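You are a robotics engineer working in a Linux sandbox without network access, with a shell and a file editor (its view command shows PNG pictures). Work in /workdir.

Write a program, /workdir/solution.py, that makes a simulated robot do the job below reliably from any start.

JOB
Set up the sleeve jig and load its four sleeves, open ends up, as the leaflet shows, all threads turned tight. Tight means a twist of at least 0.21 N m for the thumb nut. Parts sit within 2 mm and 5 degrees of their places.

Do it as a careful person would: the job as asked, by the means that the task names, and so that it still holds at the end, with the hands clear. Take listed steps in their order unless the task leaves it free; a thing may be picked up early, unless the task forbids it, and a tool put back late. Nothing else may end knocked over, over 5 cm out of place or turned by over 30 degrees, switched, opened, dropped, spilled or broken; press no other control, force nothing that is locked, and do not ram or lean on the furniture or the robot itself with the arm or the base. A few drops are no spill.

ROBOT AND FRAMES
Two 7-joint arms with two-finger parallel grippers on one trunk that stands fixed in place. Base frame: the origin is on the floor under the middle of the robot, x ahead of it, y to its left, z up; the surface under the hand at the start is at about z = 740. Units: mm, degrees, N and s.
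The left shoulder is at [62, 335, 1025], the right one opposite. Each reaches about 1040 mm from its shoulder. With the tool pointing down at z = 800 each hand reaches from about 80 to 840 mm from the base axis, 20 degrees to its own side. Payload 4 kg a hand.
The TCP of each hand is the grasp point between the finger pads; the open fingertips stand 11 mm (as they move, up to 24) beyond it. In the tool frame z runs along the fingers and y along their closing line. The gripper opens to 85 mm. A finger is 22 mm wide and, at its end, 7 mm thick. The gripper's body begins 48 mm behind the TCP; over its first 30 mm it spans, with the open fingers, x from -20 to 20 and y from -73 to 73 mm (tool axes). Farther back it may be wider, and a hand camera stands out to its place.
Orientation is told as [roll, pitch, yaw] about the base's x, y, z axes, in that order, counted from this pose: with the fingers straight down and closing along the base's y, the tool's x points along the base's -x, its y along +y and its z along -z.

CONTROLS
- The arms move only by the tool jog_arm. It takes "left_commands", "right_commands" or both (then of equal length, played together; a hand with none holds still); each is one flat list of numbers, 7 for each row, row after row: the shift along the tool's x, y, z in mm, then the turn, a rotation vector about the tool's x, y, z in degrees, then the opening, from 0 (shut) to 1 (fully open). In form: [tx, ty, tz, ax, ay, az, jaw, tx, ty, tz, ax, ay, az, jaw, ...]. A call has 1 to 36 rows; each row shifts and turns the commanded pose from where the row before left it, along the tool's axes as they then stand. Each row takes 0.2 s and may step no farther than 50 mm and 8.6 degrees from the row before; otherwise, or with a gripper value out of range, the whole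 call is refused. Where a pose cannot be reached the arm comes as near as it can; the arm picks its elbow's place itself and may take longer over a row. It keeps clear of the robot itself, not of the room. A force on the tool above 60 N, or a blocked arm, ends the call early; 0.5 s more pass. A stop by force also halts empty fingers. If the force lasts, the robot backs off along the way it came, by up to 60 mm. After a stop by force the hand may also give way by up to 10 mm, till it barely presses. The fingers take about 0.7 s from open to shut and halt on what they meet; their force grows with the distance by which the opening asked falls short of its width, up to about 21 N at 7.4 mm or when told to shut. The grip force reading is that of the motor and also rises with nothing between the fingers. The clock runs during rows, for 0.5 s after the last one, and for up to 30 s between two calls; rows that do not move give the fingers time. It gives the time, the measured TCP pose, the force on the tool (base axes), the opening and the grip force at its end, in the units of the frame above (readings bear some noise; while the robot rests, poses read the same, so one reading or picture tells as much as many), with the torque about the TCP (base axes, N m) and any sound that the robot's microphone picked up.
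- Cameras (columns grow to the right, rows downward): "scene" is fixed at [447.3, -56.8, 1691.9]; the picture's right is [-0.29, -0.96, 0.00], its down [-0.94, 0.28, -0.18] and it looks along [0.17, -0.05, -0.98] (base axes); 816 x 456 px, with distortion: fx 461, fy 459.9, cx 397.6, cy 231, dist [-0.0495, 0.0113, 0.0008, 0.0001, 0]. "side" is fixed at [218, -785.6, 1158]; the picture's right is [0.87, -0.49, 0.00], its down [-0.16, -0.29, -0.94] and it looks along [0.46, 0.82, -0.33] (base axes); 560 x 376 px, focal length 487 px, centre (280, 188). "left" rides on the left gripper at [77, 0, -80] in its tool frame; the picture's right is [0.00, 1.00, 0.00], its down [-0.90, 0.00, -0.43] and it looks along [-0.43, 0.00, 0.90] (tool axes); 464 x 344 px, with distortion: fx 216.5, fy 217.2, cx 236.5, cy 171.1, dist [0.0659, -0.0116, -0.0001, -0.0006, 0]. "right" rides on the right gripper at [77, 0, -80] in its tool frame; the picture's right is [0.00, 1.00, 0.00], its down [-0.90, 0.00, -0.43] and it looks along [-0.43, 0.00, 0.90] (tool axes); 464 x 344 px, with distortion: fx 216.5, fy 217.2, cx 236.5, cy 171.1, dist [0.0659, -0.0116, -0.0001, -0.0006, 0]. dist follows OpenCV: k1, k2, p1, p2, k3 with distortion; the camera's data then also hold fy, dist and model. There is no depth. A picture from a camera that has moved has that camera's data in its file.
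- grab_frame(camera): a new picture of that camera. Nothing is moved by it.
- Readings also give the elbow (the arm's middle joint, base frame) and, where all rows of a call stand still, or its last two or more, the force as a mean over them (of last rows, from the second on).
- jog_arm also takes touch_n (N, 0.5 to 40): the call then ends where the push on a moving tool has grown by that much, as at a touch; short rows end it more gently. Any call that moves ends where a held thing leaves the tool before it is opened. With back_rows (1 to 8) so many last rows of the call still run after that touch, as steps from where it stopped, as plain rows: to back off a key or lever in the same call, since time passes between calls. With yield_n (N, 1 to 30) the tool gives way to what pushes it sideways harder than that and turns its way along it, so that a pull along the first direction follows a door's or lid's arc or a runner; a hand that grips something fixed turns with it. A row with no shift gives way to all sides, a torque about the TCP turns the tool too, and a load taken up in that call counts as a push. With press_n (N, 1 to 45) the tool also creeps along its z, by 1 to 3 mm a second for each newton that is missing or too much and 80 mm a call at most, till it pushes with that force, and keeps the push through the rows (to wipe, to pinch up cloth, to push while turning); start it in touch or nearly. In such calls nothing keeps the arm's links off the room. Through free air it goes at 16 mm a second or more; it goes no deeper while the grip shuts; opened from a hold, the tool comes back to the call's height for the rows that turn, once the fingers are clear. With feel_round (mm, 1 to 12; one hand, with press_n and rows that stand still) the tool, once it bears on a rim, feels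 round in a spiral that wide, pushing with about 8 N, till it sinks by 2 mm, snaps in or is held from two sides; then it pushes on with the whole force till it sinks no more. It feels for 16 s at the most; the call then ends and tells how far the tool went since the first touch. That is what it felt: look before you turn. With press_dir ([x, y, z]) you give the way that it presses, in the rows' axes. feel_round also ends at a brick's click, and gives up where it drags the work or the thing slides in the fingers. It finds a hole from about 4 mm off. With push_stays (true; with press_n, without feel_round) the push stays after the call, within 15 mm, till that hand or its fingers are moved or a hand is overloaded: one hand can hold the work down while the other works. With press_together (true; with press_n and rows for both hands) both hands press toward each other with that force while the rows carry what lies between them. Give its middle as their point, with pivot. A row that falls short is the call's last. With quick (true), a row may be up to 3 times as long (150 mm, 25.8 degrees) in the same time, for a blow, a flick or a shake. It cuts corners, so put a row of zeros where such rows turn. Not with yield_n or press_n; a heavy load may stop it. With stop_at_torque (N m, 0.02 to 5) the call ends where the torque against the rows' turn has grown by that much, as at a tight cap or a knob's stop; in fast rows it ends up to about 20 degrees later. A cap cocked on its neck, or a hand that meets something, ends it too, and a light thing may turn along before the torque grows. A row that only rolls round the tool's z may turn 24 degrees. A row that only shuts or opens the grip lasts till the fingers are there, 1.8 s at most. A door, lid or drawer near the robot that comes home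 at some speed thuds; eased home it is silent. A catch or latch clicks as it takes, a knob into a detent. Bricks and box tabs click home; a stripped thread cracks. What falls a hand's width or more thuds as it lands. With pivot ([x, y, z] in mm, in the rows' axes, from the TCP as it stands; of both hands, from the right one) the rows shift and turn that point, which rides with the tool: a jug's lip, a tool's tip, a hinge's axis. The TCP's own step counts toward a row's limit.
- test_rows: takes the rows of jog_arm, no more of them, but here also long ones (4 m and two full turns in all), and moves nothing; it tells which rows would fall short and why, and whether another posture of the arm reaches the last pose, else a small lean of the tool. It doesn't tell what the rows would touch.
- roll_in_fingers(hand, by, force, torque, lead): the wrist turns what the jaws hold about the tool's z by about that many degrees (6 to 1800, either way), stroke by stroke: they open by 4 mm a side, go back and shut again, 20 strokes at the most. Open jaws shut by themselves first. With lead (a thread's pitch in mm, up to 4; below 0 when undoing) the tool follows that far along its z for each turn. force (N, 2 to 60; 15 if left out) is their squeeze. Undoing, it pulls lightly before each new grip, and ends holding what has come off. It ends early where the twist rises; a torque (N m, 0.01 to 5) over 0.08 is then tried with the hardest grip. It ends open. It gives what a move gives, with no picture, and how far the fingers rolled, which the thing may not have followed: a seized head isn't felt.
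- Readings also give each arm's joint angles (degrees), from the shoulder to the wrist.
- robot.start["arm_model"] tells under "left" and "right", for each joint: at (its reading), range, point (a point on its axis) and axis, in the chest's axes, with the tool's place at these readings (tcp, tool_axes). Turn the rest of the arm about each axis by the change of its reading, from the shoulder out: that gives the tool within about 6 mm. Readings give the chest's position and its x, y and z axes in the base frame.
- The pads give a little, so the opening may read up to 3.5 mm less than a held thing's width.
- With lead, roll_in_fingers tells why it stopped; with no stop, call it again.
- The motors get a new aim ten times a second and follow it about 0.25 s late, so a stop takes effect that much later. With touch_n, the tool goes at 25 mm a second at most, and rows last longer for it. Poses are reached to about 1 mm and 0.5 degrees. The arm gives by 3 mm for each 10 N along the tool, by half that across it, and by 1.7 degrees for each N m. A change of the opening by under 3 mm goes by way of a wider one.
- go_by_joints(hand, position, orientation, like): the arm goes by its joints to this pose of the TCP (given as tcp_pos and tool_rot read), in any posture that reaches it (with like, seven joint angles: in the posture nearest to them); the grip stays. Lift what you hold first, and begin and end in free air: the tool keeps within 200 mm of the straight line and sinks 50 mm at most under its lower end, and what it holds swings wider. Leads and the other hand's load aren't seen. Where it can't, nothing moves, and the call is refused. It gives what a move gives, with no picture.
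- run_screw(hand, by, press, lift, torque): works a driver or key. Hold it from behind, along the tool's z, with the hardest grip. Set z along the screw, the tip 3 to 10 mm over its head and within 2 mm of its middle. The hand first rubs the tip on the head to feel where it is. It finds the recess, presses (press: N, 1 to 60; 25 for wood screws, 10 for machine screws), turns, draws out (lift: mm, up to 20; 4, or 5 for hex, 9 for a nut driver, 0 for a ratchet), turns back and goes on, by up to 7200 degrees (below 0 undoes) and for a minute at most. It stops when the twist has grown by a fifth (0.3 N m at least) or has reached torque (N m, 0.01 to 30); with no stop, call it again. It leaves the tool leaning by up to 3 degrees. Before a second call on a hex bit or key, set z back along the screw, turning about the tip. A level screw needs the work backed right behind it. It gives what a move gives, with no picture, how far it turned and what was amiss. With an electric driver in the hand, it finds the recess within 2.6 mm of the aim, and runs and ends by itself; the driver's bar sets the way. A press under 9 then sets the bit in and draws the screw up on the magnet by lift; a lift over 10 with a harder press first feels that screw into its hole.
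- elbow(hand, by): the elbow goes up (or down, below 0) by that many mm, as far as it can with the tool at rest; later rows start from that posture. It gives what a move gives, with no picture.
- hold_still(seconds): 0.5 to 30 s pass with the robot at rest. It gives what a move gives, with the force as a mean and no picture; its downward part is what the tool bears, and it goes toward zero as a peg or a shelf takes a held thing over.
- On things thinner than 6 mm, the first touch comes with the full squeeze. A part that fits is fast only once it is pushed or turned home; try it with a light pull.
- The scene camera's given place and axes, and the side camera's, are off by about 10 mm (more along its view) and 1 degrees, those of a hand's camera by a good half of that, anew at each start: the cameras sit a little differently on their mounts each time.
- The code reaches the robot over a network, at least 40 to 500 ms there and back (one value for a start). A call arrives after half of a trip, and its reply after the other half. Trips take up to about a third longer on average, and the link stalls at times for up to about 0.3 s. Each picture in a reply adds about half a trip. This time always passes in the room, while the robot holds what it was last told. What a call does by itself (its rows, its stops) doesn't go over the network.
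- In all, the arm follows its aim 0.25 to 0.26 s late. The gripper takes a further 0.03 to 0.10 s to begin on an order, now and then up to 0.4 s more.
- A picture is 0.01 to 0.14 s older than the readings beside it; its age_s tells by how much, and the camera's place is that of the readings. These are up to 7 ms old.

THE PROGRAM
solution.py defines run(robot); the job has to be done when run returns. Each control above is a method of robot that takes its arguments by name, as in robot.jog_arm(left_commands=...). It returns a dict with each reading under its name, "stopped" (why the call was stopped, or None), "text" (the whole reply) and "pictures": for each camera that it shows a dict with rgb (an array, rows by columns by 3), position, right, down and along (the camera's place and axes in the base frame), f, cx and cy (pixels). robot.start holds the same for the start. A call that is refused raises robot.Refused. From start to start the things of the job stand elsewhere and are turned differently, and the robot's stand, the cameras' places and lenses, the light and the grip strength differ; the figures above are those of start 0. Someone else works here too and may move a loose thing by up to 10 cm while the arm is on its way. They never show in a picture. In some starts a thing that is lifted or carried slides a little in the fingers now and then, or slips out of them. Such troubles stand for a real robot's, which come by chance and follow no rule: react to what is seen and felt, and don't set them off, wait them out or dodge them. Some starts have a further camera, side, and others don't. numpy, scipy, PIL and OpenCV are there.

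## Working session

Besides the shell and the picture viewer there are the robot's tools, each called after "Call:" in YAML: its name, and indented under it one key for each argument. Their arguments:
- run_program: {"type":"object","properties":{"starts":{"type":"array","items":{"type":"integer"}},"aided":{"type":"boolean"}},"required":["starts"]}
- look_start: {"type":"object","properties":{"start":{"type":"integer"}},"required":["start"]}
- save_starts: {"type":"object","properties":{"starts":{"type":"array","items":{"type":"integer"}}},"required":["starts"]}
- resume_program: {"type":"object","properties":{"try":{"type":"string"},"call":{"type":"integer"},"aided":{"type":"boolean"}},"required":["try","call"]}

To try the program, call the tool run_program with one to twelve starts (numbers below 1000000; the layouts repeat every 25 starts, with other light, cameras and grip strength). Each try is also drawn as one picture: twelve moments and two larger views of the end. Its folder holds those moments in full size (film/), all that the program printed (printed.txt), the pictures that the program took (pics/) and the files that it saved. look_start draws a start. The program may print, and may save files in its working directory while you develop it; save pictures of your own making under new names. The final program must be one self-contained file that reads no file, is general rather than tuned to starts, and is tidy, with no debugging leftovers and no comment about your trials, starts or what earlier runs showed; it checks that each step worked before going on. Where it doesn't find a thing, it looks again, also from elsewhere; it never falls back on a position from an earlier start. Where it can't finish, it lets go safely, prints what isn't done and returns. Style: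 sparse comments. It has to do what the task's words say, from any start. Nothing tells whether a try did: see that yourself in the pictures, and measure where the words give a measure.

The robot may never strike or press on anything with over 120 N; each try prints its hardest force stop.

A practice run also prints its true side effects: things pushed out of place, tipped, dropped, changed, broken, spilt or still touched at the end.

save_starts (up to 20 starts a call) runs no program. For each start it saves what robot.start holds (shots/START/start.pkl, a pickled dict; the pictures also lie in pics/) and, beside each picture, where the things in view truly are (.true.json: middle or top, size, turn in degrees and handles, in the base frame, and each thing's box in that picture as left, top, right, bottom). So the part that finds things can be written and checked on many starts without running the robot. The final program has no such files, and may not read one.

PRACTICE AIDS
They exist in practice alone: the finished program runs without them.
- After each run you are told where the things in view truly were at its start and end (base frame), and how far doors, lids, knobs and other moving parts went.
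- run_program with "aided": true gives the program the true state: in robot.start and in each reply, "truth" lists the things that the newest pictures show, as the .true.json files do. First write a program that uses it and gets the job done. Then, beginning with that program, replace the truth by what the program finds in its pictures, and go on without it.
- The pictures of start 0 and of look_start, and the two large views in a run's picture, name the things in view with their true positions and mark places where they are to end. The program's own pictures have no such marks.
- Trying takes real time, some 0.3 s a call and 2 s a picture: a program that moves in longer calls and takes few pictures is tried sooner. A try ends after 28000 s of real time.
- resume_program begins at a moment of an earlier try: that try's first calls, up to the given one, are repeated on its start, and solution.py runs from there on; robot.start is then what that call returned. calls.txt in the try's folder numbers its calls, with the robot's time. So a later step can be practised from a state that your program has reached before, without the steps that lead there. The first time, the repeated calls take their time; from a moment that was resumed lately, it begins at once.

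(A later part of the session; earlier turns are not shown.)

```bash
cd /workdir/dev; cat p1_core.py p2_vision.py
```

```text
"""Sets up the sleeve jig: nests, guide bridge, thumb nuts, then the four sleeves."""
import contextlib
import copy
import functools
import itertools

import cv2
import numpy as np
from scipy.ndimage import map_coordinates
from scipy.optimize import least_squares, minimize
from scipy.spatial.transform import Rotation

X, Y, Z = np.eye(3)
TOOL_DOWN = np.diag([-1.0, 1.0, -1.0])
UPPER_ARM, FOREARM, WRIST_TO_TCP = 420.8, 314.4, 309.5
REACH = 716.0
EASY_POSTURE = [-25.0, 1.0, -5.0, 115.0, 0.0, 64.0, 110.0]
SURFACE = 740.0
MAX_LEAN = 56.0


class Setback(Exception):
    """A step did not work; looking again may mend it."""


@contextlib.contextmanager
def reported():
    try:
        yield
    except Setback as setback:
        print(setback)


def norm(v):
    return np.linalg.norm(v, axis=-1)


def cross(a, b):
    return np.array([a[1] * b[2] - a[2] * b[1], a[2] * b[0] - a[0] * b[2], a[0] * b[1] - a[1] * b[0]], float)


def unit(v):
    return v / np.maximum(norm(v), 1e-9)[..., None]


def flat(v):
    return np.asarray(v, float) * [1, 1, 0]


def turn(degrees):
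    return cv2.Rodrigues(np.radians(np.asarray(degrees, float)))[0]


def turn_of(matrix):
    return Rotation.from_matrix(matrix).as_rotvec(degrees=True)


def angle(a, b):
    return np.degrees(np.arctan2(norm(cross(a, b)), np.dot(a, b)))


def swing(a, b):
    """The smallest rotation that takes direction a to direction b, as a vector."""
    return unit(cross(a, b)) * angle(a, b)


def bearing(v):
    return np.degrees(np.arctan2(v[1], v[0]))


def heading(degrees):
    return turn(degrees * Z)[:, 0]


def frame_along(axis, yaw=0.0):
    return (turn(swing(Z, axis)) if axis[2] > -0.999 else turn(180 * X)) @ turn(yaw * Z)


def grid(*axes):
    return np.stack(np.meshgrid(*axes, indexing="ij"), -1).reshape(-1, len(axes)).astype(float)


def steps(half, step):
    n = int(round(half / step))
    return np.arange(-n, n + 1) * float(step)


class Pose:
    def __init__(self, pos, rot=np.eye(3)):
        self.pos, self.rot = np.array(pos, float), np.array(rot, float)

    def __call__(self, points):
        return np.asarray(points, float) @ self.rot.T + self.pos

    def __matmul__(self, other):
        return Pose(self(other.pos), self.rot @ other.rot)

    def __add__(self, shift):
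        return Pose(self.pos + shift, self.rot)

    def local(self, points):
        return (np.asarray(points, float) - self.pos) @ self.rot

    def inverse(self):
        return Pose(-self.pos @ self.rot, self.rot.T)

    def nudged(self, twist, axes=np.eye(3)):
        return Pose(self.pos + axes @ twist[:3], turn(axes @ twist[3:]) @ self.rot)

    def turned(self, degrees):
        return Pose(self.pos, self.rot @ turn(degrees))

    def levelled(self):
        return Pose(self.pos, turn(bearing(self.rot[:, 0]) * Z))

    @property
    def axis(self):
        return self.rot[:, 2]


def tool_rot(yaw, lean=np.zeros(3)):
    return turn(lean) @ turn(yaw * Z) @ TOOL_DOWN


def yaw_and_lean(rot):
    lean = swing(-Z, rot[:, 2])
    return bearing(-(turn(-lean) @ rot)[:, 0]), lean


def tip_length(opening):
    """How far the fingertips stand beyond the TCP."""
    return np.interp(opening, [0, 22, 43, 64, 85], [24.0, 23.4, 21.4, 17.4, 11.0])


# Shapes, in mm. The jig's origin is midway between the discs' top faces; its y runs to the left.
BENCH = -45.0
PLATE_TOP = -33.0
POCKET_FLOOR = -12.0
POST_SHOULDER = 24.0
BRIDGE_TOP = 34.0
STUD_TOP = 41.0
NEST_FLOOR = -4.5
HOLDER = np.array([10.0, -225.0, -19.0])
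HOLE_FLOOR = -20.0
OTHER_STATION = -368.0
HOLDER_HOLES = grid([-22, 22], [-20, 20], [0])
POSTS = (128.0, -128.0)
STATIONS = ((74.0, "blue", "aluminium"), (30.0, "red", "copper"), (-30.0, "blue", "aluminium"), (-74.0, "red", "copper"))


@functools.lru_cache(maxsize=None)
def ring(radius, z, count, y=0.0):
    a = np.arange(count) * 2 * np.pi / count
    return np.c_[radius * np.cos(a), y + radius * np.sin(a), 0 * a + z, -np.sin(a), np.cos(a), 0 * a]


def segment(a, b, count):
    a, b = np.array(a, float), np.array(b, float)
    return np.c_[a + (np.arange(count)[:, None] + 0.5) / count * (b - a), np.tile(unit(b - a), (count, 1))]


def rectangle(half_x, half_y, z, spacing):
    corners = [(half_x, half_y, z), (-half_x, half_y, z), (-half_x, -half_y, z), (half_x, -half_y, z)]
    return np.vstack([segment(a, b, int(norm(np.subtract(a, b)) / spacing))
                      for a, b in zip(corners, corners[1:] + corners[:1])])


def jig_outline(eye):
    return np.vstack([ring(45.7, 0, 90, y) for y in (-52, 52)] + [ring(12.2, 0, 28, y) for y, _, _ in STATIONS])


def holder_outline(eye):
    return np.vstack([rectangle(40, 37.5, 0, 4)] + [ring(5, 0, 12) + np.r_[hole, 0, 0, 0] for hole in HOLDER_HOLES])


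def fingertip_outline(eye):
    """The edges of the wide open fingers that the hand's camera sees against the scene, in the tool frame."""
    edges = [((11, 43.5, 7.2), (11, 48, 7.2), 5), ((8, 42.35, 10.5), (-7, 42.35, 10.5), 8), ((-10.7, 42.35, 4), (-10.7, 42.35, -26), 10)]
    return np.vstack([segment(np.multiply(a, flip), np.multiply(b, flip), count) for a, b, count in edges for flip in (1, [1, -1, 1])])


class Cylinder:
    """A round part: (radius, length) sections from its top or open end, at +z, downward."""

    def __init__(self, name, colour, sections, bore, grip_depth):
        self.name, self.colour, self.bore, self.grip_depth = name, colour, bore, grip_depth
        self.radius, self.height = sections[0][0], sum(length for _, length in sections)
        self.width, self.half = 2 * self.radius, np.array([self.radius, self.radius, self.height / 2])
        levels = self.height / 2 - np.cumsum([0] + [length for _, length in sections])
        self.sections = [(radius, top, bottom) for (radius, _), top, bottom in zip(sections, levels, levels[1:])]
        self.surface = np.vstack([ring(radius, z, 12)[:, :3] for radius, top, bottom in self.sections
                                  for z in np.linspace(top, bottom, 2 + int((top - bottom) / 6))])

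    def outline(self, eye):
        parts, distance = [], norm(eye[:2])
        for radius, top, bottom in self.sections:
            count = int(np.clip(3.3 * radius, 24, 40))
            for end, z in ((1, top), (-1, bottom)):
                if end * (eye[2] - z) < 0.15 * norm(eye) or (end > 0 and radius < self.radius):
                    arc = ring(radius, z - 0.15 * end * self.radius ** 0.5, count)
                    parts.append(arc[arc[:, :2] @ eye[:2] > radius ** 2])
                else:
                    parts.append(ring(0.96 * radius, z, count))
                    if self.bore > 4 and (end > 0 or radius < self.radius):
                        parts.append(ring(self.bore, z, 20))
            if distance > 0.2 * norm(eye):
                for side in (1, -1):
                    foot = radius * heading(bearing(eye) + side * np.degrees(np.arccos(min(radius / distance, 1))))
                    parts.append(segment(foot + bottom * Z, foot + top * Z, int((top - bottom) / 2.2)))
        points = np.vstack(parts)
        below = np.maximum(self.sections[0][2] - points[:, 2:3], 0) * (eye[2] > 0)
        crossing = points[:, :2] + (eye[:2] - points[:, :2]) * below / (abs(eye[2]) + below + 1)
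        return points[(norm(crossing) > self.radius) | (norm(points[:, :2]) > 0.9 * self.radius)
                      | (points[:, 2] > self.sections[0][2]) | (eye[2] < self.sections[0][2])]


class Bar:
    """The guide bridge, its length along y. It is the same either way up and either way round."""
    name, colour, width, height, radius = "guide bridge", "grey", 30.0, 10.0, 0.0
    half = np.array([15.0, 144.0, 5.0])
    holes = POSTS + tuple(y for y, _, _ in STATIONS)
    surface = grid([-15, 15], steps(144, 8), [-5, 5])

    def outline(self, eye):
        face, side = 5 * np.sign(eye[2] + 1e-9), 15 * np.sign(eye[0])
        parts = [rectangle(14.8, 143.8, face, 4)] + [ring(6.0, face, 16, y) for y in self.holes]
        if abs(eye[0]) > 30:
            parts.append(segment((side, -144, -face), (side, 144, -face), 36))
        return np.vstack(parts)


NESTS = {colour: Cylinder(f"{colour} nest", colour, [(11.0, 26.0)], 6.0, 12.0) for colour in ("red", "blue")}
SLEEVES = {metal: Cylinder(f"{metal} sleeve", metal, [(3.7, 64.6)], 3.1, 17.0) for metal in ("copper", "aluminium")}
NUT = Cylinder("thumb nut", "brass", [(14.0, 10.5), (8.5, 5.5)], 4.9, 13.5)
BRIDGE = Bar()


def finger_hulls(opening):
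    """Corner points of the convex pieces of both fingers, in the tool frame."""
    half, tip = opening / 2, tip_length(opening)
    pieces = [(11, [(half, tip), (half + 7.5, tip), (half + 8, tip - 15), (half + 15, tip - 38), (half, tip - 38)]),
              (18, [(half + 1, tip - 39), (half + 19, tip - 37), (62 + half / 4, -56), (62 + half / 4, -80), (12, -80)])]
    return [np.array([(x, side * y, z) for y, z in profile for x in (-depth, depth)])
            for depth, profile in pieces for side in (1, -1)]


class View:
    """A picture of a hand camera. `mount` is the correction to where that camera is said to sit."""

    def __init__(self, picture, mount, tool, opening):
        self.focal = np.array([picture["f"], picture.get("fy", picture["f"])])
        self.centre = np.array([picture["cx"], picture["cy"]])
        self.dist = np.array(picture.get("dist", np.zeros(5)), float)
        self.stated = Pose(picture["position"], np.c_[picture["right"], picture["down"], picture["along"]])
        self.tool, self.opening = tool, opening
        self.raw = cv2.GaussianBlur(picture["rgb"].astype(np.float32), (0, 0), 0.6)
        self.size = np.array(self.raw.shape[1::-1])
        self.remount(mount)
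        self.sort_colours()
        self.find_edges()

    def remount(self, mount):
        self.camera = self.stated @ Pose(mount[:3], turn(mount[3:]))
        self.free = np.zeros(self.raw.shape[:2], bool)
        self.free[2:-2, 3:-2] = True
        self.free = self.without(map(self.tool, finger_hulls(self.opening))).free

    def on_tool(self):
        """This view with the tool's frame for the world."""
        view = copy.copy(self)
        view.camera = self.tool.inverse() @ self.camera
        return view

    def with_fingers(self):
        view = copy.copy(self)
        view.free = np.ones_like(self.free)
        return view

    def without(self, hulls):
        """This view with the convex bodies blanked out."""
        view, mask = copy.copy(self), self.free.astype(np.uint8)
        for hull in hulls:
            hull = hull[self.camera.local(hull)[:, 2] > 0]
            if len(hull):
                cv2.fillConvexPoly(mask, cv2.convexHull(np.round(self.project(hull)).astype(np.int32)), 0)
        view.free = mask > 0
        return view

    def past(self, solids, point):
        """This view without the solids that stand in front of the point."""
        def in_front(solid):
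            gap = solid.distance(point)
            away = unit(solid.distance(point + 0.1 * np.eye(3)) - gap)
            return gap > 0 and (self.camera.pos - point) @ away < -gap and solid.distance(sight).min() < 40
        sight = np.linspace(point, self.camera.pos, 20)
        return self.without(solid.corners(0.5) for solid in solids if in_front(solid))

    def sort_colours(self):
        """Colour classes, with the green mat as the reference for the colour cast."""
        smooth = cv2.GaussianBlur(self.raw, (0, 0), 0.7) + 4
        red, blue = np.log(smooth[..., 0] / smooth[..., 1]), np.log(smooth[..., 2] / smooth[..., 1])
        mat = (red < -0.17) & (red > -0.8) & (blue < 0.08) & (smooth[..., 1] > 50)
        self.light = smooth[..., 1] / (np.median(smooth[..., 1][mat]) if mat.any() else 128)
        if mat.sum() > 500:
            unclipped = np.clip((259 - smooth[..., 1:].max(-1)) / 20, 0, 1)
            red = red - unclipped * (np.median(red[mat]) + 0.36)
            blue = blue - unclipped * (np.median(blue[mat]) + 0.25)
        pale = (np.abs(red) < 0.21) & (np.abs(blue + 0.03) < 0.25) & (self.light > 0.6)
        copper = (red > 0.05) & (blue < np.minimum(-0.33, -0.4 * red)) & (blue > -0.4 - 1.8 * red)
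        sheen = cv2.morphologyEx(copper.astype(np.uint8), cv2.MORPH_CLOSE, np.ones((11, 11), np.uint8)) > 0
        self.colours = {
            "bench": (np.abs(red + 0.42) < 0.22) & (np.abs(blue + 0.25) < 0.2) & (self.light > 0.2),
            "grey": pale,
            "aluminium": pale,
            "red": (red > 0.4) & (blue > -0.4 * red),
            "blue": (blue > 0.25) & (red < -0.3),
            "copper": sheen & (red > -0.12) & (blue < -0.4 * red),
            "brass": (red < 0.4) & (((red > -0.12) & (blue < np.where(smooth[..., 0] > 235, -0.17, -0.36)))
                                    | ((red > -0.35) & (blue < -0.55))),
        }

    def find_edges(self):
        """Edge direction (doubled angle) times a strength that saturates."""
        image = np.log(self.raw + 30)
        gx, gy = (cv2.Sobel(image, cv2.CV_32F, *d, scale=1 / 8) for d in ((1, 0), (0, 1)))
        field = np.dstack([(gx * gx - gy * gy).sum(-1), 2 * (gx * gy).sum(-1)])
        strength = norm(field)[..., None]
        self.field = cv2.GaussianBlur(field / (strength + 0.07 ** 2), (0, 0), 0.8)

    def project(self, points, camera=None):
        q = (camera or self.camera).local(points)
        x, y = q[..., 0] / np.maximum(q[..., 2], 1), q[..., 1] / np.maximum(q[..., 2], 1)
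        k1, k2, p1, p2, k3 = self.dist
        r = np.minimum(x * x + y * y, 2.5)
        gain = 1 + r * (k1 + r * (k2 + r * k3)) + 2 * (p1 * y + p2 * x)
        return np.clip(np.stack([x * gain + p2 * r, y * gain + p1 * r], -1) * self.focal + self.centre, -3000, 3000)

    def ray(self, pixel):
        matrix = np.array([[self.focal[0], 0, self.centre[0]], [0, self.focal[1], self.centre[1]], [0, 0, 1]])
        return unit(self.camera.rot @ [*cv2.undistortPoints(np.array([[pixel]], float), matrix, self.dist).ravel(), 1])

    def on_level(self, pixel, z):
        ray = self.ray(pixel)
        return self.camera.pos + ray * (z - self.camera.pos[2]) / min(ray[2], -0.05)

    def at(self, image, pixels):
        index = np.clip(np.round(pixels), 0, self.size - 1).astype(int)
        return image[index[..., 1], index[..., 0]]

    def colour_at(self, points):
        return np.median(self.at(self.raw, self.project(points)), 0) + 8

    def sees(self, points):
        return self.at(self.free, self.project(points))

    def share(self, colour, points):
        """The part of the visible points that has this colour."""
        pixels = self.project(points)
        seen = self.at(self.free, pixels)
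        return self.at(self.colours[colour], pixels)[seen].sum() / max(seen.sum(), 0.3 * len(points), 1)

    def trace(self, outline, pose, floor=-np.inf):
        """The outline's visible points in its own frame, their pixels and their normals in the picture."""
        model = outline(pose.local(self.camera.pos))
        points = pose(model[:, :3])
        pixels = self.project(points)
        tangents = unit(self.project(pose(model[:, :3] + 0.1 * model[:, 3:])) - pixels)
        keep = self.at(self.free, pixels) & (points[:, 2] > floor)
        return model[keep, :3], pixels[keep], np.c_[tangents[:, 1], -tangents[:, 0]][keep]

    def edge_match(self, pixels, normals):
        doubled = np.c_[normals[:, 0] ** 2 - normals[:, 1] ** 2, 2 * normals[:, 0] * normals[:, 1]]
        return (self.at(self.field, pixels) * doubled).sum(-1) * self.at(self.free, pixels)

    def nearest_edges(self, pixels, normals, span):
        """The strongest edge near each pixel along its normal, and whether there is one."""
        t = steps(span + 1, 0.25)
        xy = pixels[:, None] + normals[:, None] * t[:, None]
        profile = np.stack([map_coordinates(self.raw[..., c], [xy[..., 1], xy[..., 0]], order=1, mode="nearest")
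                            for c in range(3)], -1)
        slope, t = norm(profile[:, 4:] - profile[:, :-4]), t[2:-2]
        best = np.clip((slope * np.exp(-0.5 * (t / span) ** 2)).argmax(1), 2, len(t) - 3)
        before, peak, after = (slope[np.arange(len(best)), best + d] for d in (-2, 0, 2))
        offset = t[best] + np.clip(0.25 * (before - after) / np.minimum(before - 2 * peak + after, -1e-6), -0.5, 0.5)
        found = (peak > 3 + 0.02 * profile.mean((1, 2))) & (peak >= before) & (peak >= after)
        return pixels + normals * offset[:, None], found


def search(views, outline, poses, shifts, floor=-np.inf):
    """The pose and shift at which the outline lies best on edges, with its score."""
    best = (-1.0, poses[0])
    for pose in poses:
        total, count = np.zeros(len(shifts)), 0
        for view in views:
            points, _, normals = view.trace(outline, pose, floor)
            total += view.edge_match(view.project(pose(points) + shifts[:, None]), normals).sum(-1)
            count += len(points)
        score = total / max(count, 30)
        if score.max() > best[0]:
            best = (score.max(), pose + shifts[score.argmax()])
    return best


def matches(view, outline, pose, span, floor=-np.inf):
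    points, pixels, normals = view.trace(outline, pose, floor)
    if not len(points):
        return points, pixels, normals, 0
    edges, found = view.nearest_edges(pixels, normals, span)
    return points[found], edges[found], normals[found], len(points)


def refine(views, outline, pose, spread, axes=np.eye(3), floor=-np.inf, spans=(3, 2, 1.5, 1.2)):
    """Fits the outline to edges. `spread` is the doubt in shift and turn about `axes`.

    Returns the pose and the part of the outline that lies on an edge."""
    spread, twist = np.maximum(spread, 1e-3), np.zeros(6)
    for span in spans:
        found = [matches(view, outline, pose.nudged(twist, axes), span, floor) for view in views]

        def errors(twist):
            moved = pose.nudged(twist, axes)
            return np.concatenate([((view.project(moved(points)) - edges) * normals).sum(1)
                                   for view, (points, edges, normals, _) in zip(views, found)])
        for _ in range(3):
            error = errors(twist)
            slope = np.stack([errors(twist + 0.01 * d) - error for d in np.eye(6)], 1) / 0.01
            weight = 1 / (1 + (error / (0.3 * span)) ** 2)
            twist = twist - np.linalg.solve(slope.T * weight @ slope + np.diag(spread ** -2),
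                                            slope.T @ (weight * error) + twist / spread ** 2)
    return pose.nudged(twist, axes), (np.abs(errors(twist)) < 0.7).sum() / max(sum(f[3] for f in found), 30)


def spot_jig(view, z):
    """Looks for the two discs on the level z."""
    places = grid(np.arange(300, 950, 3), np.arange(-600, 450, 3), [z])
    places = places[view.sees(places)]
    middle = Pose(view.on_level(view.centre * [1, 0.7], z))
    rim = ring(45.7, 0, 32)
    normals = view.project(middle(rim[:, :3] + 0.1 * rim[:, 3:])) - view.project(middle(rim[:, :3]))
    score = view.edge_match(view.project(places[:, None] + rim[:, :3]), unit(normals[:, ::-1] * [1, -1])).mean(1)
    peaks = []
    for _ in range(8):
        peaks.append(places[score.argmax()])
        score[norm(places - peaks[-1]) < 15] = -1
    best = (0.0, None)
    for a, b in itertools.combinations(peaks, 2):
        if abs(norm(a - b) - 104) < 14:
            pose = Pose((a + b) / 2, turn(((bearing(a - b)) % 180 - 90) * Z))
            best = max(best, fit_jig([view], pose, 6)[::-1], key=lambda fit: fit[0])
    return Pose([*best[1].pos[:2], z], best[1].levelled().rot) if best[0] > 0.5 else None


def fit_jig(views, guess, doubt):
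    poses = [guess.nudged(np.r_[0, 0, dz, 0, 0, yaw]) for dz in (-9, -4.5, 0, 4.5, 9) for yaw in (-2, 0, 2)]
    _, pose = search(views, jig_outline, poses, grid(steps(doubt, 1.5), steps(doubt, 1.5), [0]))
    return refine(views, jig_outline, pose, [9, 9, 9, 1, 1, 3])


def calibrate(views, jig, jig_known):
    """The camera's mount and the jig's pose from several views of the jig and the open fingers, and how well they agree."""
    fits = [(view, *fit_jig([view], jig, 21)) for view in views]
    views = [view for view, _, support in fits if support > 0.45]
    discs, fingers = [matches(view, jig_outline, pose, 1.5) for view, pose, support in fits if support > 0.45], []
    if len(views) < 2:
        return np.zeros(6), jig, 0.0
    spread = np.r_[8, 8, 8, 1.5, 1.5, 1.5, [1, 1, 0.3, 0.02] if jig_known else [50, 50, 0.3, 50]]

    def jig_at(p):
        return jig.nudged(np.r_[p[6:9], 0, 0, p[9]])

    def misfit(p, found, frames):
        mount = Pose(p[:3], turn(p[3:6]))
        return np.concatenate([[]] + [((view.project(frame(points), view.stated @ mount) - edges) * normals).sum(1)
                                      for view, frame, (points, edges, normals, _) in zip(views, frames, found)])

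    def errors(p):
        return np.r_[misfit(p, discs, [jig_at(p)] * len(views)), 0.3 * p / spread,
                     0.45 * misfit(p, fingers, [view.tool for view in views])]
    p = least_squares(errors, np.zeros(10), loss="soft_l1").x
    for span, finger_span, scale in ((2, 7, 0.8), (2, 4, 0.5), (1.5, 2.5, 0.3), (1.2, 2, 0.3)):
        for view in views:
            view.remount(p[:6])
        discs = [matches(view, jig_outline, jig_at(p), span) for view in views]
        fingers = [matches(view.with_fingers(), fingertip_outline, view.tool, finger_span) for view in views]
        p = least_squares(errors, p, loss="cauchy", f_scale=scale).x
    return p[:6], jig_at(p), (np.abs(misfit(p, discs, [jig_at(p)] * len(views))) < 0.7).sum() / sum(f[3] for f in discs)


def blobs(view, colour):
    """Area, middle pixel and thickness of each patch of this colour, the largest first."""
    mask = cv2.morphologyEx((view.colours[colour] & view.free).astype(np.uint8), cv2.MORPH_CLOSE, np.ones((3, 3), np.uint8))
    _, labels, stats, middles = cv2.connectedComponentsWithStats(mask)
    depth, areas = cv2.distanceTransform(mask, cv2.DIST_L2, 3), stats[:, 4]
    return [(areas[i], middles[i], 2 * depth[labels == i].max()) for i in np.argsort(-areas) if i and areas[i] > 15]


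class Chart:
    """Several views laid together on one level, seen from above."""
    CELL = 2.0

    def __init__(self, views, centre, z, reach=440):
        side = steps(reach, self.CELL)
        self.places = (grid(side, side, [0]) + [centre[0], centre[1], z]).reshape(len(side), len(side), 3)
        seen, bench, pale = np.zeros((3, len(side), len(side)), np.float32)
        for view in views:
            pixels = view.project(self.places)
            weight = view.at(view.free, pixels) * unit(view.camera.pos - self.places)[..., 2] ** 4
            seen += weight
            bench += weight * view.at(view.colours["bench"], pixels)
            pale += weight * view.at(view.colours["grey"], pixels)
        self.bench, self.pale = bench / (seen + 1e-3), pale / (seen + 1e-3)

    def best_match(self, pattern, yaws, allowed):
        """Where a pattern fits best. Each of its parts is a layer and the boxes (x, y, half x, half y) that it should fill."""
        side = steps(max(max(abs(x) + hx, abs(y) + hy) for _, boxes in pattern for x, y, hx, hy in boxes) * 1.15, self.CELL)
        cells = grid(side, side, [0]).reshape(len(side), len(side), 3)
        allowed, best = allowed(self.places), (-1.0, None)
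        for yaw in yaws:
            local, score = cells @ turn(yaw * Z), allowed.astype(np.float32)
            for layer, boxes in pattern:
                kernel = sum((np.abs(local[..., 0] - x) <= hx) & (np.abs(local[..., 1] - y) <= hy) for x, y, hx, hy in boxes)
                score = score * cv2.filter2D(layer, -1, (kernel / kernel.sum()).astype(np.float32))
            if score.max() > best[0]:
                best = (score.max(), Pose(self.places.reshape(-1, 3)[score.argmax()], turn(yaw * Z)))
        return best

    def is_bare(self, points):
        index = np.clip(np.round((points - self.places[0, 0]) / self.CELL), 0, len(self.bench) - 1).astype(int)
        return self.bench[index[:, 0], index[:, 1]].mean() > 0.85
```

```bash
cd /workdir/dev; cat p3_hand.py p4_world.py
```

```text
class Hand:
    """One arm, its gripper and its camera."""

    def __init__(self, robot, name):
        self.robot, self.name = robot, name
        self.side = 1 if name == "left" else -1
        start = robot.start
        self.shoulder = start["chest position"] + np.array(start["arm_model"][name]["point"][1]) @ start["chest axes"]
        self.mount = np.zeros(6)
        self.jig = None
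        self.jaw = 85.0
        self.load = self.lost = None
        self.parked = self.fell_short = False
        self.read(start)
        self.lose_aim()
        camera = start["pictures"][name]
        self.eye, self.gaze = self.pose.local(camera["position"]), np.array(camera["along"]) @ self.pose.rot

    def lose_aim(self):
        self.aim, self.doubt = self.pose, 4.0

    def read(self, reply):
        def get(key):
            return reply[f"{self.name}_{key}"]
        rot = Rotation.from_euler("xyz", get("tool_rot"), degrees=True).as_matrix() @ TOOL_DOWN
        self.pose = Pose(get("tcp_pos"), rot)
        self.opening = get("opening")
        self.joints = np.array(get("joint angles"))
        self.force = np.array(reply.get(f"{self.name}_mean force", get("wrist_force")))
        self.torque = np.array(get("ft_torque"))
        return reply

    def call(self, control, **arguments):
        try:
            return self.read(getattr(self.robot, control)(**arguments))
        except self.robot.Refused as refusal:
            raise Setback(f"the {self.name} hand refused: {refusal}")

    @property
    def cramped(self):
        """Whether the arm has wound itself toward the ends of its joints, or its wrist has flipped over."""
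        return self.fell_short or np.abs(self.joints[0:5:2]).max() > 125 or self.joints[5] < -25

    def to_wrist(self, pose):
        return pose.pos - WRIST_TO_TCP * pose.axis - self.shoulder

    def outward(self, point):
        return unit(flat(point - self.shoulder))

    def winding(self, pose):
        """How far the last joint is turned from the stop at which the camera faces the shoulder."""
        return (self.side * (yaw_and_lean(pose.rot)[0] - bearing(self.to_wrist(pose))) + 15) % 360 - 15

    def reaches(self, pose):
        """Whether the arm gets there with its elbow up and its wrist bent downward."""
        wrist = self.to_wrist(pose)
        distance, hinge = norm(wrist), cross(Z, unit(flat(wrist)))
        if not 250 < distance < REACH:
            return False
        dip = np.arccos((distance ** 2 + FOREARM ** 2 - UPPER_ARM ** 2) / (2 * distance * FOREARM))
        forearm = turn(np.degrees(dip) * hinge) @ unit(wrist)
        margin = 40 * abs(pose.axis @ hinge)
        return (pose.axis @ cross(hinge, forearm) > 0.05 and angle(pose.axis, forearm) < 111
                and 8 + margin < self.winding(pose) < 315 - margin)

    def within_reach(self, pose):
        """The pose, shifted if it is too far from the shoulder or too near it."""
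        wrist = self.to_wrist(pose)
        near, far = np.sqrt(np.maximum(np.square([270, REACH - 1]) - wrist[2] ** 2, 0))
        return pose + (np.clip(norm(flat(wrist)), near, far) * unit(flat(wrist)) - flat(wrist))

    def facing(self, point, winding, lean=0.0):
        """A tool orientation over the point, leaning away from the shoulder."""
        out = self.outward(point)
        return tool_rot(bearing(out) + self.side * winding, lean * cross(out, Z))

    def peering(self, point, direction, distance):
        """The pose in which the camera looks at the point from that direction."""
        away = unit(flat(direction))
        rot = tool_rot(bearing(-away), (angle(direction, Z) - angle(self.gaze, Z)) * cross(Z, away))
        return Pose(point + distance * direction - rot @ self.eye, rot)

    def path(self, start, goal, wound, step):
        yaw0, lean0 = yaw_and_lean(start.rot)
        yaw1, lean1 = yaw_and_lean(goal.rot)
        spin = (yaw1 - yaw0 + 180) % 360 - 180
        if abs(spin) > 20:
            needed = self.side * (self.winding(goal) - wound) + bearing(self.to_wrist(goal)) - bearing(self.to_wrist(start))
            spin += 360 * round((needed - spin) / 360)
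        count = int(np.ceil(max(norm(goal.pos - start.pos) / step, (abs(spin) + norm(lean1 - lean0)) / 8.0, 1e-3)))
        speed = np.ones(count) if count < 3 else np.r_[0.35, 0.7, np.ones(count - 2), 0.7, 0.35]
        return [Pose(start.pos + s * (goal.pos - start.pos), tool_rot(yaw0 + s * spin, lean0 + s * (lean1 - lean0)))
                for s in np.cumsum(speed) / speed.sum()]

    def play(self, poses, **options):
        """Sends the poses as rows. Returns True if a touch, or the torque asked for, ended them."""
        for first in range(0, len(poses), 36):
            batch = poses[first:first + 36]
            reply = self.call("jog_arm", **self.rows(batch), **options)
            stopped = reply["stopped"] or ""
            short = any("out of reach" in key for key in reply)
            self.fell_short |= short
            if "on the row's line" in stopped:
                way = unit(batch[-1].pos - self.aim.pos)
                self.aim = Pose(self.aim.pos + way * (way @ (self.pose.pos - self.aim.pos)), batch[-1].rot)
                self.doubt += 0.3
            elif stopped or short:
                self.lose_aim()
            else:
                self.aim = batch[-1]
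            if self.load and ("left the tool" in stopped or self.opening < 3):
                self.lost, self.load = self.load, None
                raise Setback(f"the {self.lost.kind.name} slipped out of the fingers")
            if "asked" in stopped:
                return True
            if stopped or short:
                raise Setback(f"the {self.name} hand was stopped: {stopped or 'out of reach'}")
        return False

    def course(self, goals, step):
        poses, start = [], self.aim
        wound = self.winding(start)
        wound += 360 * round((165 - self.joints[6] - wound) / 360)
        for goal in goals:
            poses += self.path(start, goal, wound, step)
            start, wound = goal, self.winding(goal)
        return poses

    def rows(self, poses):
        moves = [a.inverse() @ b for a, b in zip([self.aim] + poses, poses)]
        rows = [float(v) for move in moves for v in (*move.pos, *turn_of(move.rot), min(self.jaw / 85.0, 1.0))]
        return {f"{self.name}_commands": rows}

    def move(self, *goals, step=None):
        """Goes through the poses in free air and comes to rest at the last."""
        self.doubt += 0.02 + (0.003 * norm(goals[-1].pos - self.aim.pos)) ** 2
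        self.play(self.course(goals, step or (25 if self.load else 42)) + [goals[-1]] * 2)
        gain = self.doubt / (self.doubt + 0.4)
        self.aim = self.aim.nudged(gain * np.r_[self.pose.pos - self.aim.pos, turn_of(self.pose.rot @ self.aim.rot.T)])
        self.doubt *= 1 - gain

    def untangle(self, goal):
        """Goes by the joints to an upright pose, in the arm's easy posture."""
        self.call("go_by_joints", hand=self.name, position=goal.pos.tolist(), orientation=[0, 0, float(yaw_and_lean(goal.rot)[0])],
                  like=EASY_POSTURE)
        self.fell_short = False
        self.lose_aim()

    def settle(self, goal, tolerance=0.55):
        """Works off what the joints' friction leaves of the way to a pose near by."""
        for gain in (1.0, 0.7, 0.7, 0.5):
            shift, twist = goal.pos - self.pose.pos, turn_of(goal.rot @ self.pose.rot.T)
            if norm(shift * [1, 1, 0.5]) < tolerance and norm(twist) < 0.45:
                return
            target = self.aim.nudged(gain * np.r_[shift, twist])
            self.play(self.course([target], 10) + [target])

    def feel(self, goal, force, step=5.0):
        """Goes slowly to the pose. Returns True if a touch ended that."""
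        return self.play(self.course([goal], step) + [goal], touch_n=force)

    def press(self, poses, force, **options):
        """Goes through the poses while pushing downward, then eases off."""
        down = [float(v) for v in -Z @ self.pose.rot]
        self.call("jog_arm", **self.rows(poses), press_n=force, press_dir=down, **options)
        self.lose_aim()

    def feel_for_hole(self, width):
        self.press([self.aim] * 2, 10, feel_round=width)

    def wiggle(self, degrees):
        swings = degrees * np.sin(np.linspace(0, 2 * np.pi, 25))
        self.press([self.aim.nudged(np.r_[0, 0, 0, 0, 0, yaw]) for yaw in swings], 5)

    def screw(self, lead, torque):
        """Turns a nut down for as long as one call allows, and unwinds the wrist. Returns the angle."""
        self.load = None
        reply = self.call("roll_in_fingers", hand=self.name, by=1800, lead=lead, torque=torque)
        self.jaw = self.opening
        self.lose_aim()
        unwind = self.side * (self.joints[6] - np.clip(self.joints[6], -70, 70))
        self.move(self.aim.nudged(np.r_[0, 0, 0, 0, 0, unwind]))
        return reply["fingers rolled"]

    def resists(self, torque):
        """Whether the gripped thing withstands this clockwise twist."""
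        return self.play([self.aim.turned(degrees * Z) for degrees in range(2, 40, 2)], stop_at_torque=torque)

    def open(self, width):
        self.jaw, self.load = width, None
        self.play([self.aim])

    def shut(self):
        self.jaw = 0.0
        self.play([self.aim])

    def look(self):
        picture = self.robot.grab_frame(camera=self.name)["pictures"][self.name]
        return View({**picture, "position": self.pose(self.eye)}, self.mount, self.pose, self.opening)

    def measure_load(self, rise):
        """Looks at the load before and after a move, so that no edge behind it misleads. Returns the second view."""
        first = self.look()
        self.move(self.aim + rise * Z)
        views = [first, self.look()]
        self.load.pose = fit_held(views, self.load)
        return views[1]


class Solid:
    """A box whose upright edges are rounded by `radius`."""

    def __init__(self, pose, half, radius=0.0):
        self.pose, self.half, self.radius = pose, np.array(half, float), radius

    @property
    def top(self):
        return self.corners()[:, 2].max()

    def distance(self, points):
        q = np.abs(self.pose.local(points)) - self.half
        around = q[..., :2] + self.radius
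        side = norm(np.maximum(around, 0)) + np.minimum(around.max(-1), 0) - self.radius
        return np.hypot(np.maximum(side, 0), np.maximum(q[..., 2], 0)) + np.minimum(np.maximum(side, q[..., 2]), 0)

    def corners(self, margin=0.0):
        rim = ring(self.radius + margin, 0, 24)[:, :3]
        inner = self.half + [-self.radius, -self.radius, margin]
        return self.pose((grid(*[(-1, 1)] * 3)[:, None] * inner + rim).reshape(-1, 3))


class Thing(Solid):
    def __init__(self, kind, pose):
        super().__init__(pose, kind.half, kind.radius)
        self.kind = kind


class Slot:
    """A part's place in the jig's frame. Its foot meets the jig at `entry`; `rim` is the surface round it."""

    def __init__(self, kind, y, bottom, entry, rim, max_lean):
        self.kind, self.depth, self.rim, self.max_lean = kind, entry - bottom, rim, max_lean
        self.seat = Pose([0, y, bottom + kind.height / 2])
        self.thing, self.done = None, False

    def __str__(self):
        y = self.seat.pos[1]
        return self.kind.name + (f" {abs(y):.0f} mm {'left' if y > 0 else 'right'} of the middle" if y else "")


def fixtures(jig, holder):
    def block(frame, x, y, half_x, half_y, low, high, radius=0.0):
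        return Solid(frame @ Pose([x, y, (low + high) / 2]), (half_x, half_y, (high - low) / 2), radius)
    solids = [block(jig, 0, 0, 2000, 2000, BENCH - 100, BENCH), block(jig, 0, 0, 57.5, 150, BENCH, PLATE_TOP),
              block(jig, 30, OTHER_STATION - 300, 102, 300, BENCH, 15),
              block(holder, 0, 0, 40, 37.5, -26, 0), block(holder, 0, 0, 66, 11, -26, -20)]
    for side in (1, -1):
        solids += [block(jig, 0, 52 * side, 46.5, 46.5, PLATE_TOP, 0, 46.5), block(jig, 135, 100 * side, 30, 7, BENCH, -31),
                   block(jig, 0, 128 * side, 9, 9, PLATE_TOP, POST_SHOULDER, 9), block(jig, 0, 128 * side, 4, 4, 0, STUD_TOP, 4)]
        solids += [block(jig, x, 137 * side, 6, 6, PLATE_TOP, -29, 6) for x in (-44, 44)]
    return solids


def leaflet_solid(lower_edge):
    return Solid(lower_edge @ Pose([0, 0, 0], turn(30 * Y)) @ Pose([20, 0, 148]), (22, 218, 155))


@functools.lru_cache
def hand_cloud(opening):
    """Points on the outside of the fingers, the gripper, its camera and the wrist, in the tool frame."""
    points = []
    for hull, spacing in zip(finger_hulls(opening), (5, 5, 11, 11)):
        profile = hull[::2]
        for a, b in zip(profile, np.roll(profile, -1, 0)):
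            line = np.linspace(a, b, int(norm(b - a) / spacing) + 2)[:-1]
            points += [line * [across, 1, 1] for across in np.linspace(-1, 1, int(2 * abs(a[0]) / spacing) + 1)]
    points += [ring(radius, z, 16)[:, :3] for radius, z in ((38, -78), (40, -110), (48, -150), (48, -200), (50, -260), (55, -320))]
    points += [grid([62, 80, 98], [-18, 0, 18], [-70, -90, -112]), grid([60, 90, 120], [-40, 0, 40], [-130, -165]),
               grid([-62], [-28, 0, 28], [-95, -120, -145])]
    return np.vstack(points)


def gaps(points, solids, limit):
    """The distance from the points to each solid that may be within the limit."""
    middle = points.mean(0)
    size = norm(points - middle).max()
    return np.array([solid.distance(points).min() for solid in solids if solid.distance(middle) < size + limit] + [limit])


def put_down(places, solids):
    """The places, each on the highest of the solids that stands there."""
    tops = [np.where(solid.distance(flat(places) + (solid.top - 0.5) * Z) < 0, solid.top, 0) for solid in solids]
    return flat(places) + np.max(tops, 0)[:, None] * Z


def crowding(points, solids):
    near = gaps(points, solids, 10.0)
    return np.inf if near.min() < 0.5 else 0.6 * (np.maximum(10 - near, 0) ** 2).sum()


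def lean_of(tool):
    return angle(tool.axis, -Z)


def lowest(kind, pose):
    return pose(kind.surface)[:, 2].min()


def lowest_fingertip(tool, span):
    return tool(grid([-11, 11], [-span / 2 - 11, span / 2 + 11], [tip_length(span)]))[:, 2].min()


def gripping(tips, closing, along, span, floor):
    """The tool pose with its fingertips at a point, or as far above it as the floor asks."""
    tool = Pose(tips - tip_length(span) * along, np.c_[cross(closing, along), closing, along])
    return tool + max(0.0, floor - lowest_fingertip(tool, span)) * Z


def bridge_grasps(pose, floor):
    """Grips across the bridge's width; if it is far rolled over, upright grips that reach down round all of it."""
    length = pose.rot[:, 1]
    across = unit(cross(length, Z))
    down = cross(length, across)
    rolled = (np.degrees(np.arctan2(pose.axis @ across, -pose.axis @ down)) + 90) % 180 - 90
    square, deep = (turn(rolled * length), 10) if abs(rolled) < 12 else (np.eye(3), 14)
    for side, roll, pitch, shift in itertools.product((1, -1), steps(20, 5), steps(24, 12), steps(50, 25)):
        rot = square @ turn(roll * length) @ turn(pitch * across)
        span = np.ptp(pose(BRIDGE.surface) @ rot @ across)
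        tool = gripping(pose.pos + shift * length + deep * rot @ down, side * rot @ across, rot @ down, span, floor)
        yield tool, span, 3 * abs(roll) + (1 + abs(rolled) / 12) * abs(pitch) + 0.8 * abs(shift)


def side_grasps(kind, pose, floor, slants):
    """Grips across a round part, with the fingers at a slant to its axis."""
    _, top, bottom = kind.sections[0]
    spine = pose(np.arange(bottom + 0.5, top)[:, None] * Z)
    level = unit(cross(Z, pose.axis)) if abs(pose.axis[2]) < 0.999 else Y
    for spin, slant in itertools.product(range(0, 360, 15), slants):
        closing = turn(spin * pose.axis) @ level
        forward = cross(closing, pose.axis)
        sine, cosine = np.sin(np.radians(slant)), np.cos(np.radians(slant))
        along = sine * forward - cosine * pose.axis
        if angle(along, -Z) > MAX_LEAN or abs(closing[2]) > 0.55:
            continue
        deep = min(kind.height - 1.5, 24 if abs(cosine) > 0.6 else kind.height / 2 + 11)
        across = 9 * sine if slant < 125 else min(9 * sine, max(kind.radius - 1.5 + 11 * cosine, 0))
        depths = [(kind.grip_depth, 0)] * (slant < 40) + [(deep, 5)] * (slant > 25)
        for (depth, extra), side, offset in itertools.product(depths, (1, -1), (0, 4, -4)):
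            tips = pose.pos + np.copysign(1, cosine) * (kind.height / 2 - depth + 11 * sine) * pose.axis + across * forward
            tool = gripping(tips + offset * cross(closing, along), side * closing, along, kind.width, floor)
            x, _, z = tool.local(spine).T
            contact = ((np.abs(x) < 11) & (z < tip_length(kind.width))).sum()
            overreach = (tool(grid([-11, 11], [0], [tip_length(kind.width)])) - pose.pos) @ forward
            if contact >= 4 and overreach.max() > 2.2:
                yield tool, kind.width, lean_of(tool) + extra + 4 * abs(offset) + 4 * max(0, 9 - contact) + 60 * abs(closing[2])


def end_grasps(kind, pose, floor):
    """Grips on the two ends of a lying part."""
    across = unit(cross(pose.axis, Z))
    for side, lean, offset in itertools.product((1, -1), steps(30, 15), steps(8, 4)):
        along = turn(lean * pose.axis) @ cross(pose.axis, across)
        tool = gripping(pose.pos + 9 * along + offset * across, side * pose.axis, along, kind.height, floor)
        if tool.local(pose.pos)[2] < tip_length(kind.height) - 1:
            yield tool, kind.height, 30 + lean_of(tool) + 2 * abs(offset)


def grasps(thing, slants=(0, 10, 20, 30, 36, 42, 48, 60, 75, 90, 105, 120, 132, 138, 150, 165, 180)):
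    """Ways to grip a thing: (tool pose, width between the pads, cost)."""
    kind, pose = thing.kind, thing.pose
    floor = lowest(kind, pose) + (0.7 if kind in SLEEVES.values() else 1.5)
    if kind is BRIDGE:
        return list(bridge_grasps(pose, floor))
    return [*side_grasps(kind, pose, floor, slants), *(end_grasps(kind, pose, floor) if abs(pose.axis[2]) < 0.3 else ())]


def held(thing, tool, span):
    """The thing in the tool's frame, as pads this far apart hold it."""
    pose = tool.inverse() @ thing.pose
    if thing.kind is BRIDGE:
        pose = pose.turned(180 * Y) if pose.axis[2] > 0 else pose
        length = unit(pose.rot[:, 1] * [1, 0, 1])
        up = Y if span < 18 else unit(pose.axis * [1, abs(pose.axis[1]) > 0.12, 1])
        rot = np.c_[unit(cross(length, up)), length, unit(cross(cross(length, up), length))]
    elif abs(pose.axis[1]) > 0.7:
        rot = turn(-90 * np.sign(pose.axis[1]) * X)
    else:
        axis = unit(pose.axis * [1, 0, 1])
        rot = np.c_[cross(Y, axis), Y, axis]
    return Thing(thing.kind, Pose(pose.pos * [1, 0, 1], rot))


def seatings(seat, load):
    """The tool poses that put the held part at `seat`."""
    back = load.pose.inverse()
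    tools = [seat.turned(spin * Z) @ back for spin in range(0, 360, 180 if load.kind is BRIDGE else 15)]
    return [tool for tool in tools if lean_of(tool) < MAX_LEAN]


def nearest_seating(seat, load, tool):
    if load.kind is BRIDGE:
        tools = [seat.turned(spin * Z) @ load.pose.inverse() for spin in (0, 180)]
        return max(tools, key=lambda pose: np.trace(pose.rot.T @ tool.rot))
    part = tool @ load.pose
    return Pose(seat.pos, turn(swing(part.axis, seat.axis)) @ part.rot) @ load.pose.inverse()


def resting(kind, place, tilt, yaw=0.0):
    """The pose of a part that stands (tilt 0), lies (90) or stands on its head (180) on this place."""
    pose = Pose(place, turn(yaw * Z) @ turn(tilt * Y))
    return pose + (pose.pos[2] - lowest(kind, pose)) * Z


def headroom(tool, opening):
    """How high the fingertips are, or the rest of the hand less a margin if that is lower."""
    cloud = hand_cloud(round(opening + 9))
    return (tool(cloud)[:, 2] - 5 * (cloud[:, 2] < -40)).min()


def best_rest(load, room):
    """The most upright tilt at which the held part can be put on the bench with this much headroom."""
    for tilt in (0, 90) if load.kind is not BRIDGE else (0, 15, 30, 45):
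        if any(headroom(tool, load.kind.width) > room and (load.kind is not BRIDGE or abs(tool.rot[2, 1]) < 0.4)
               for tool in seatings(resting(load.kind, np.zeros(3), tilt), load)):
            return tilt
    return 180 if load.kind is not BRIDGE else 54
```

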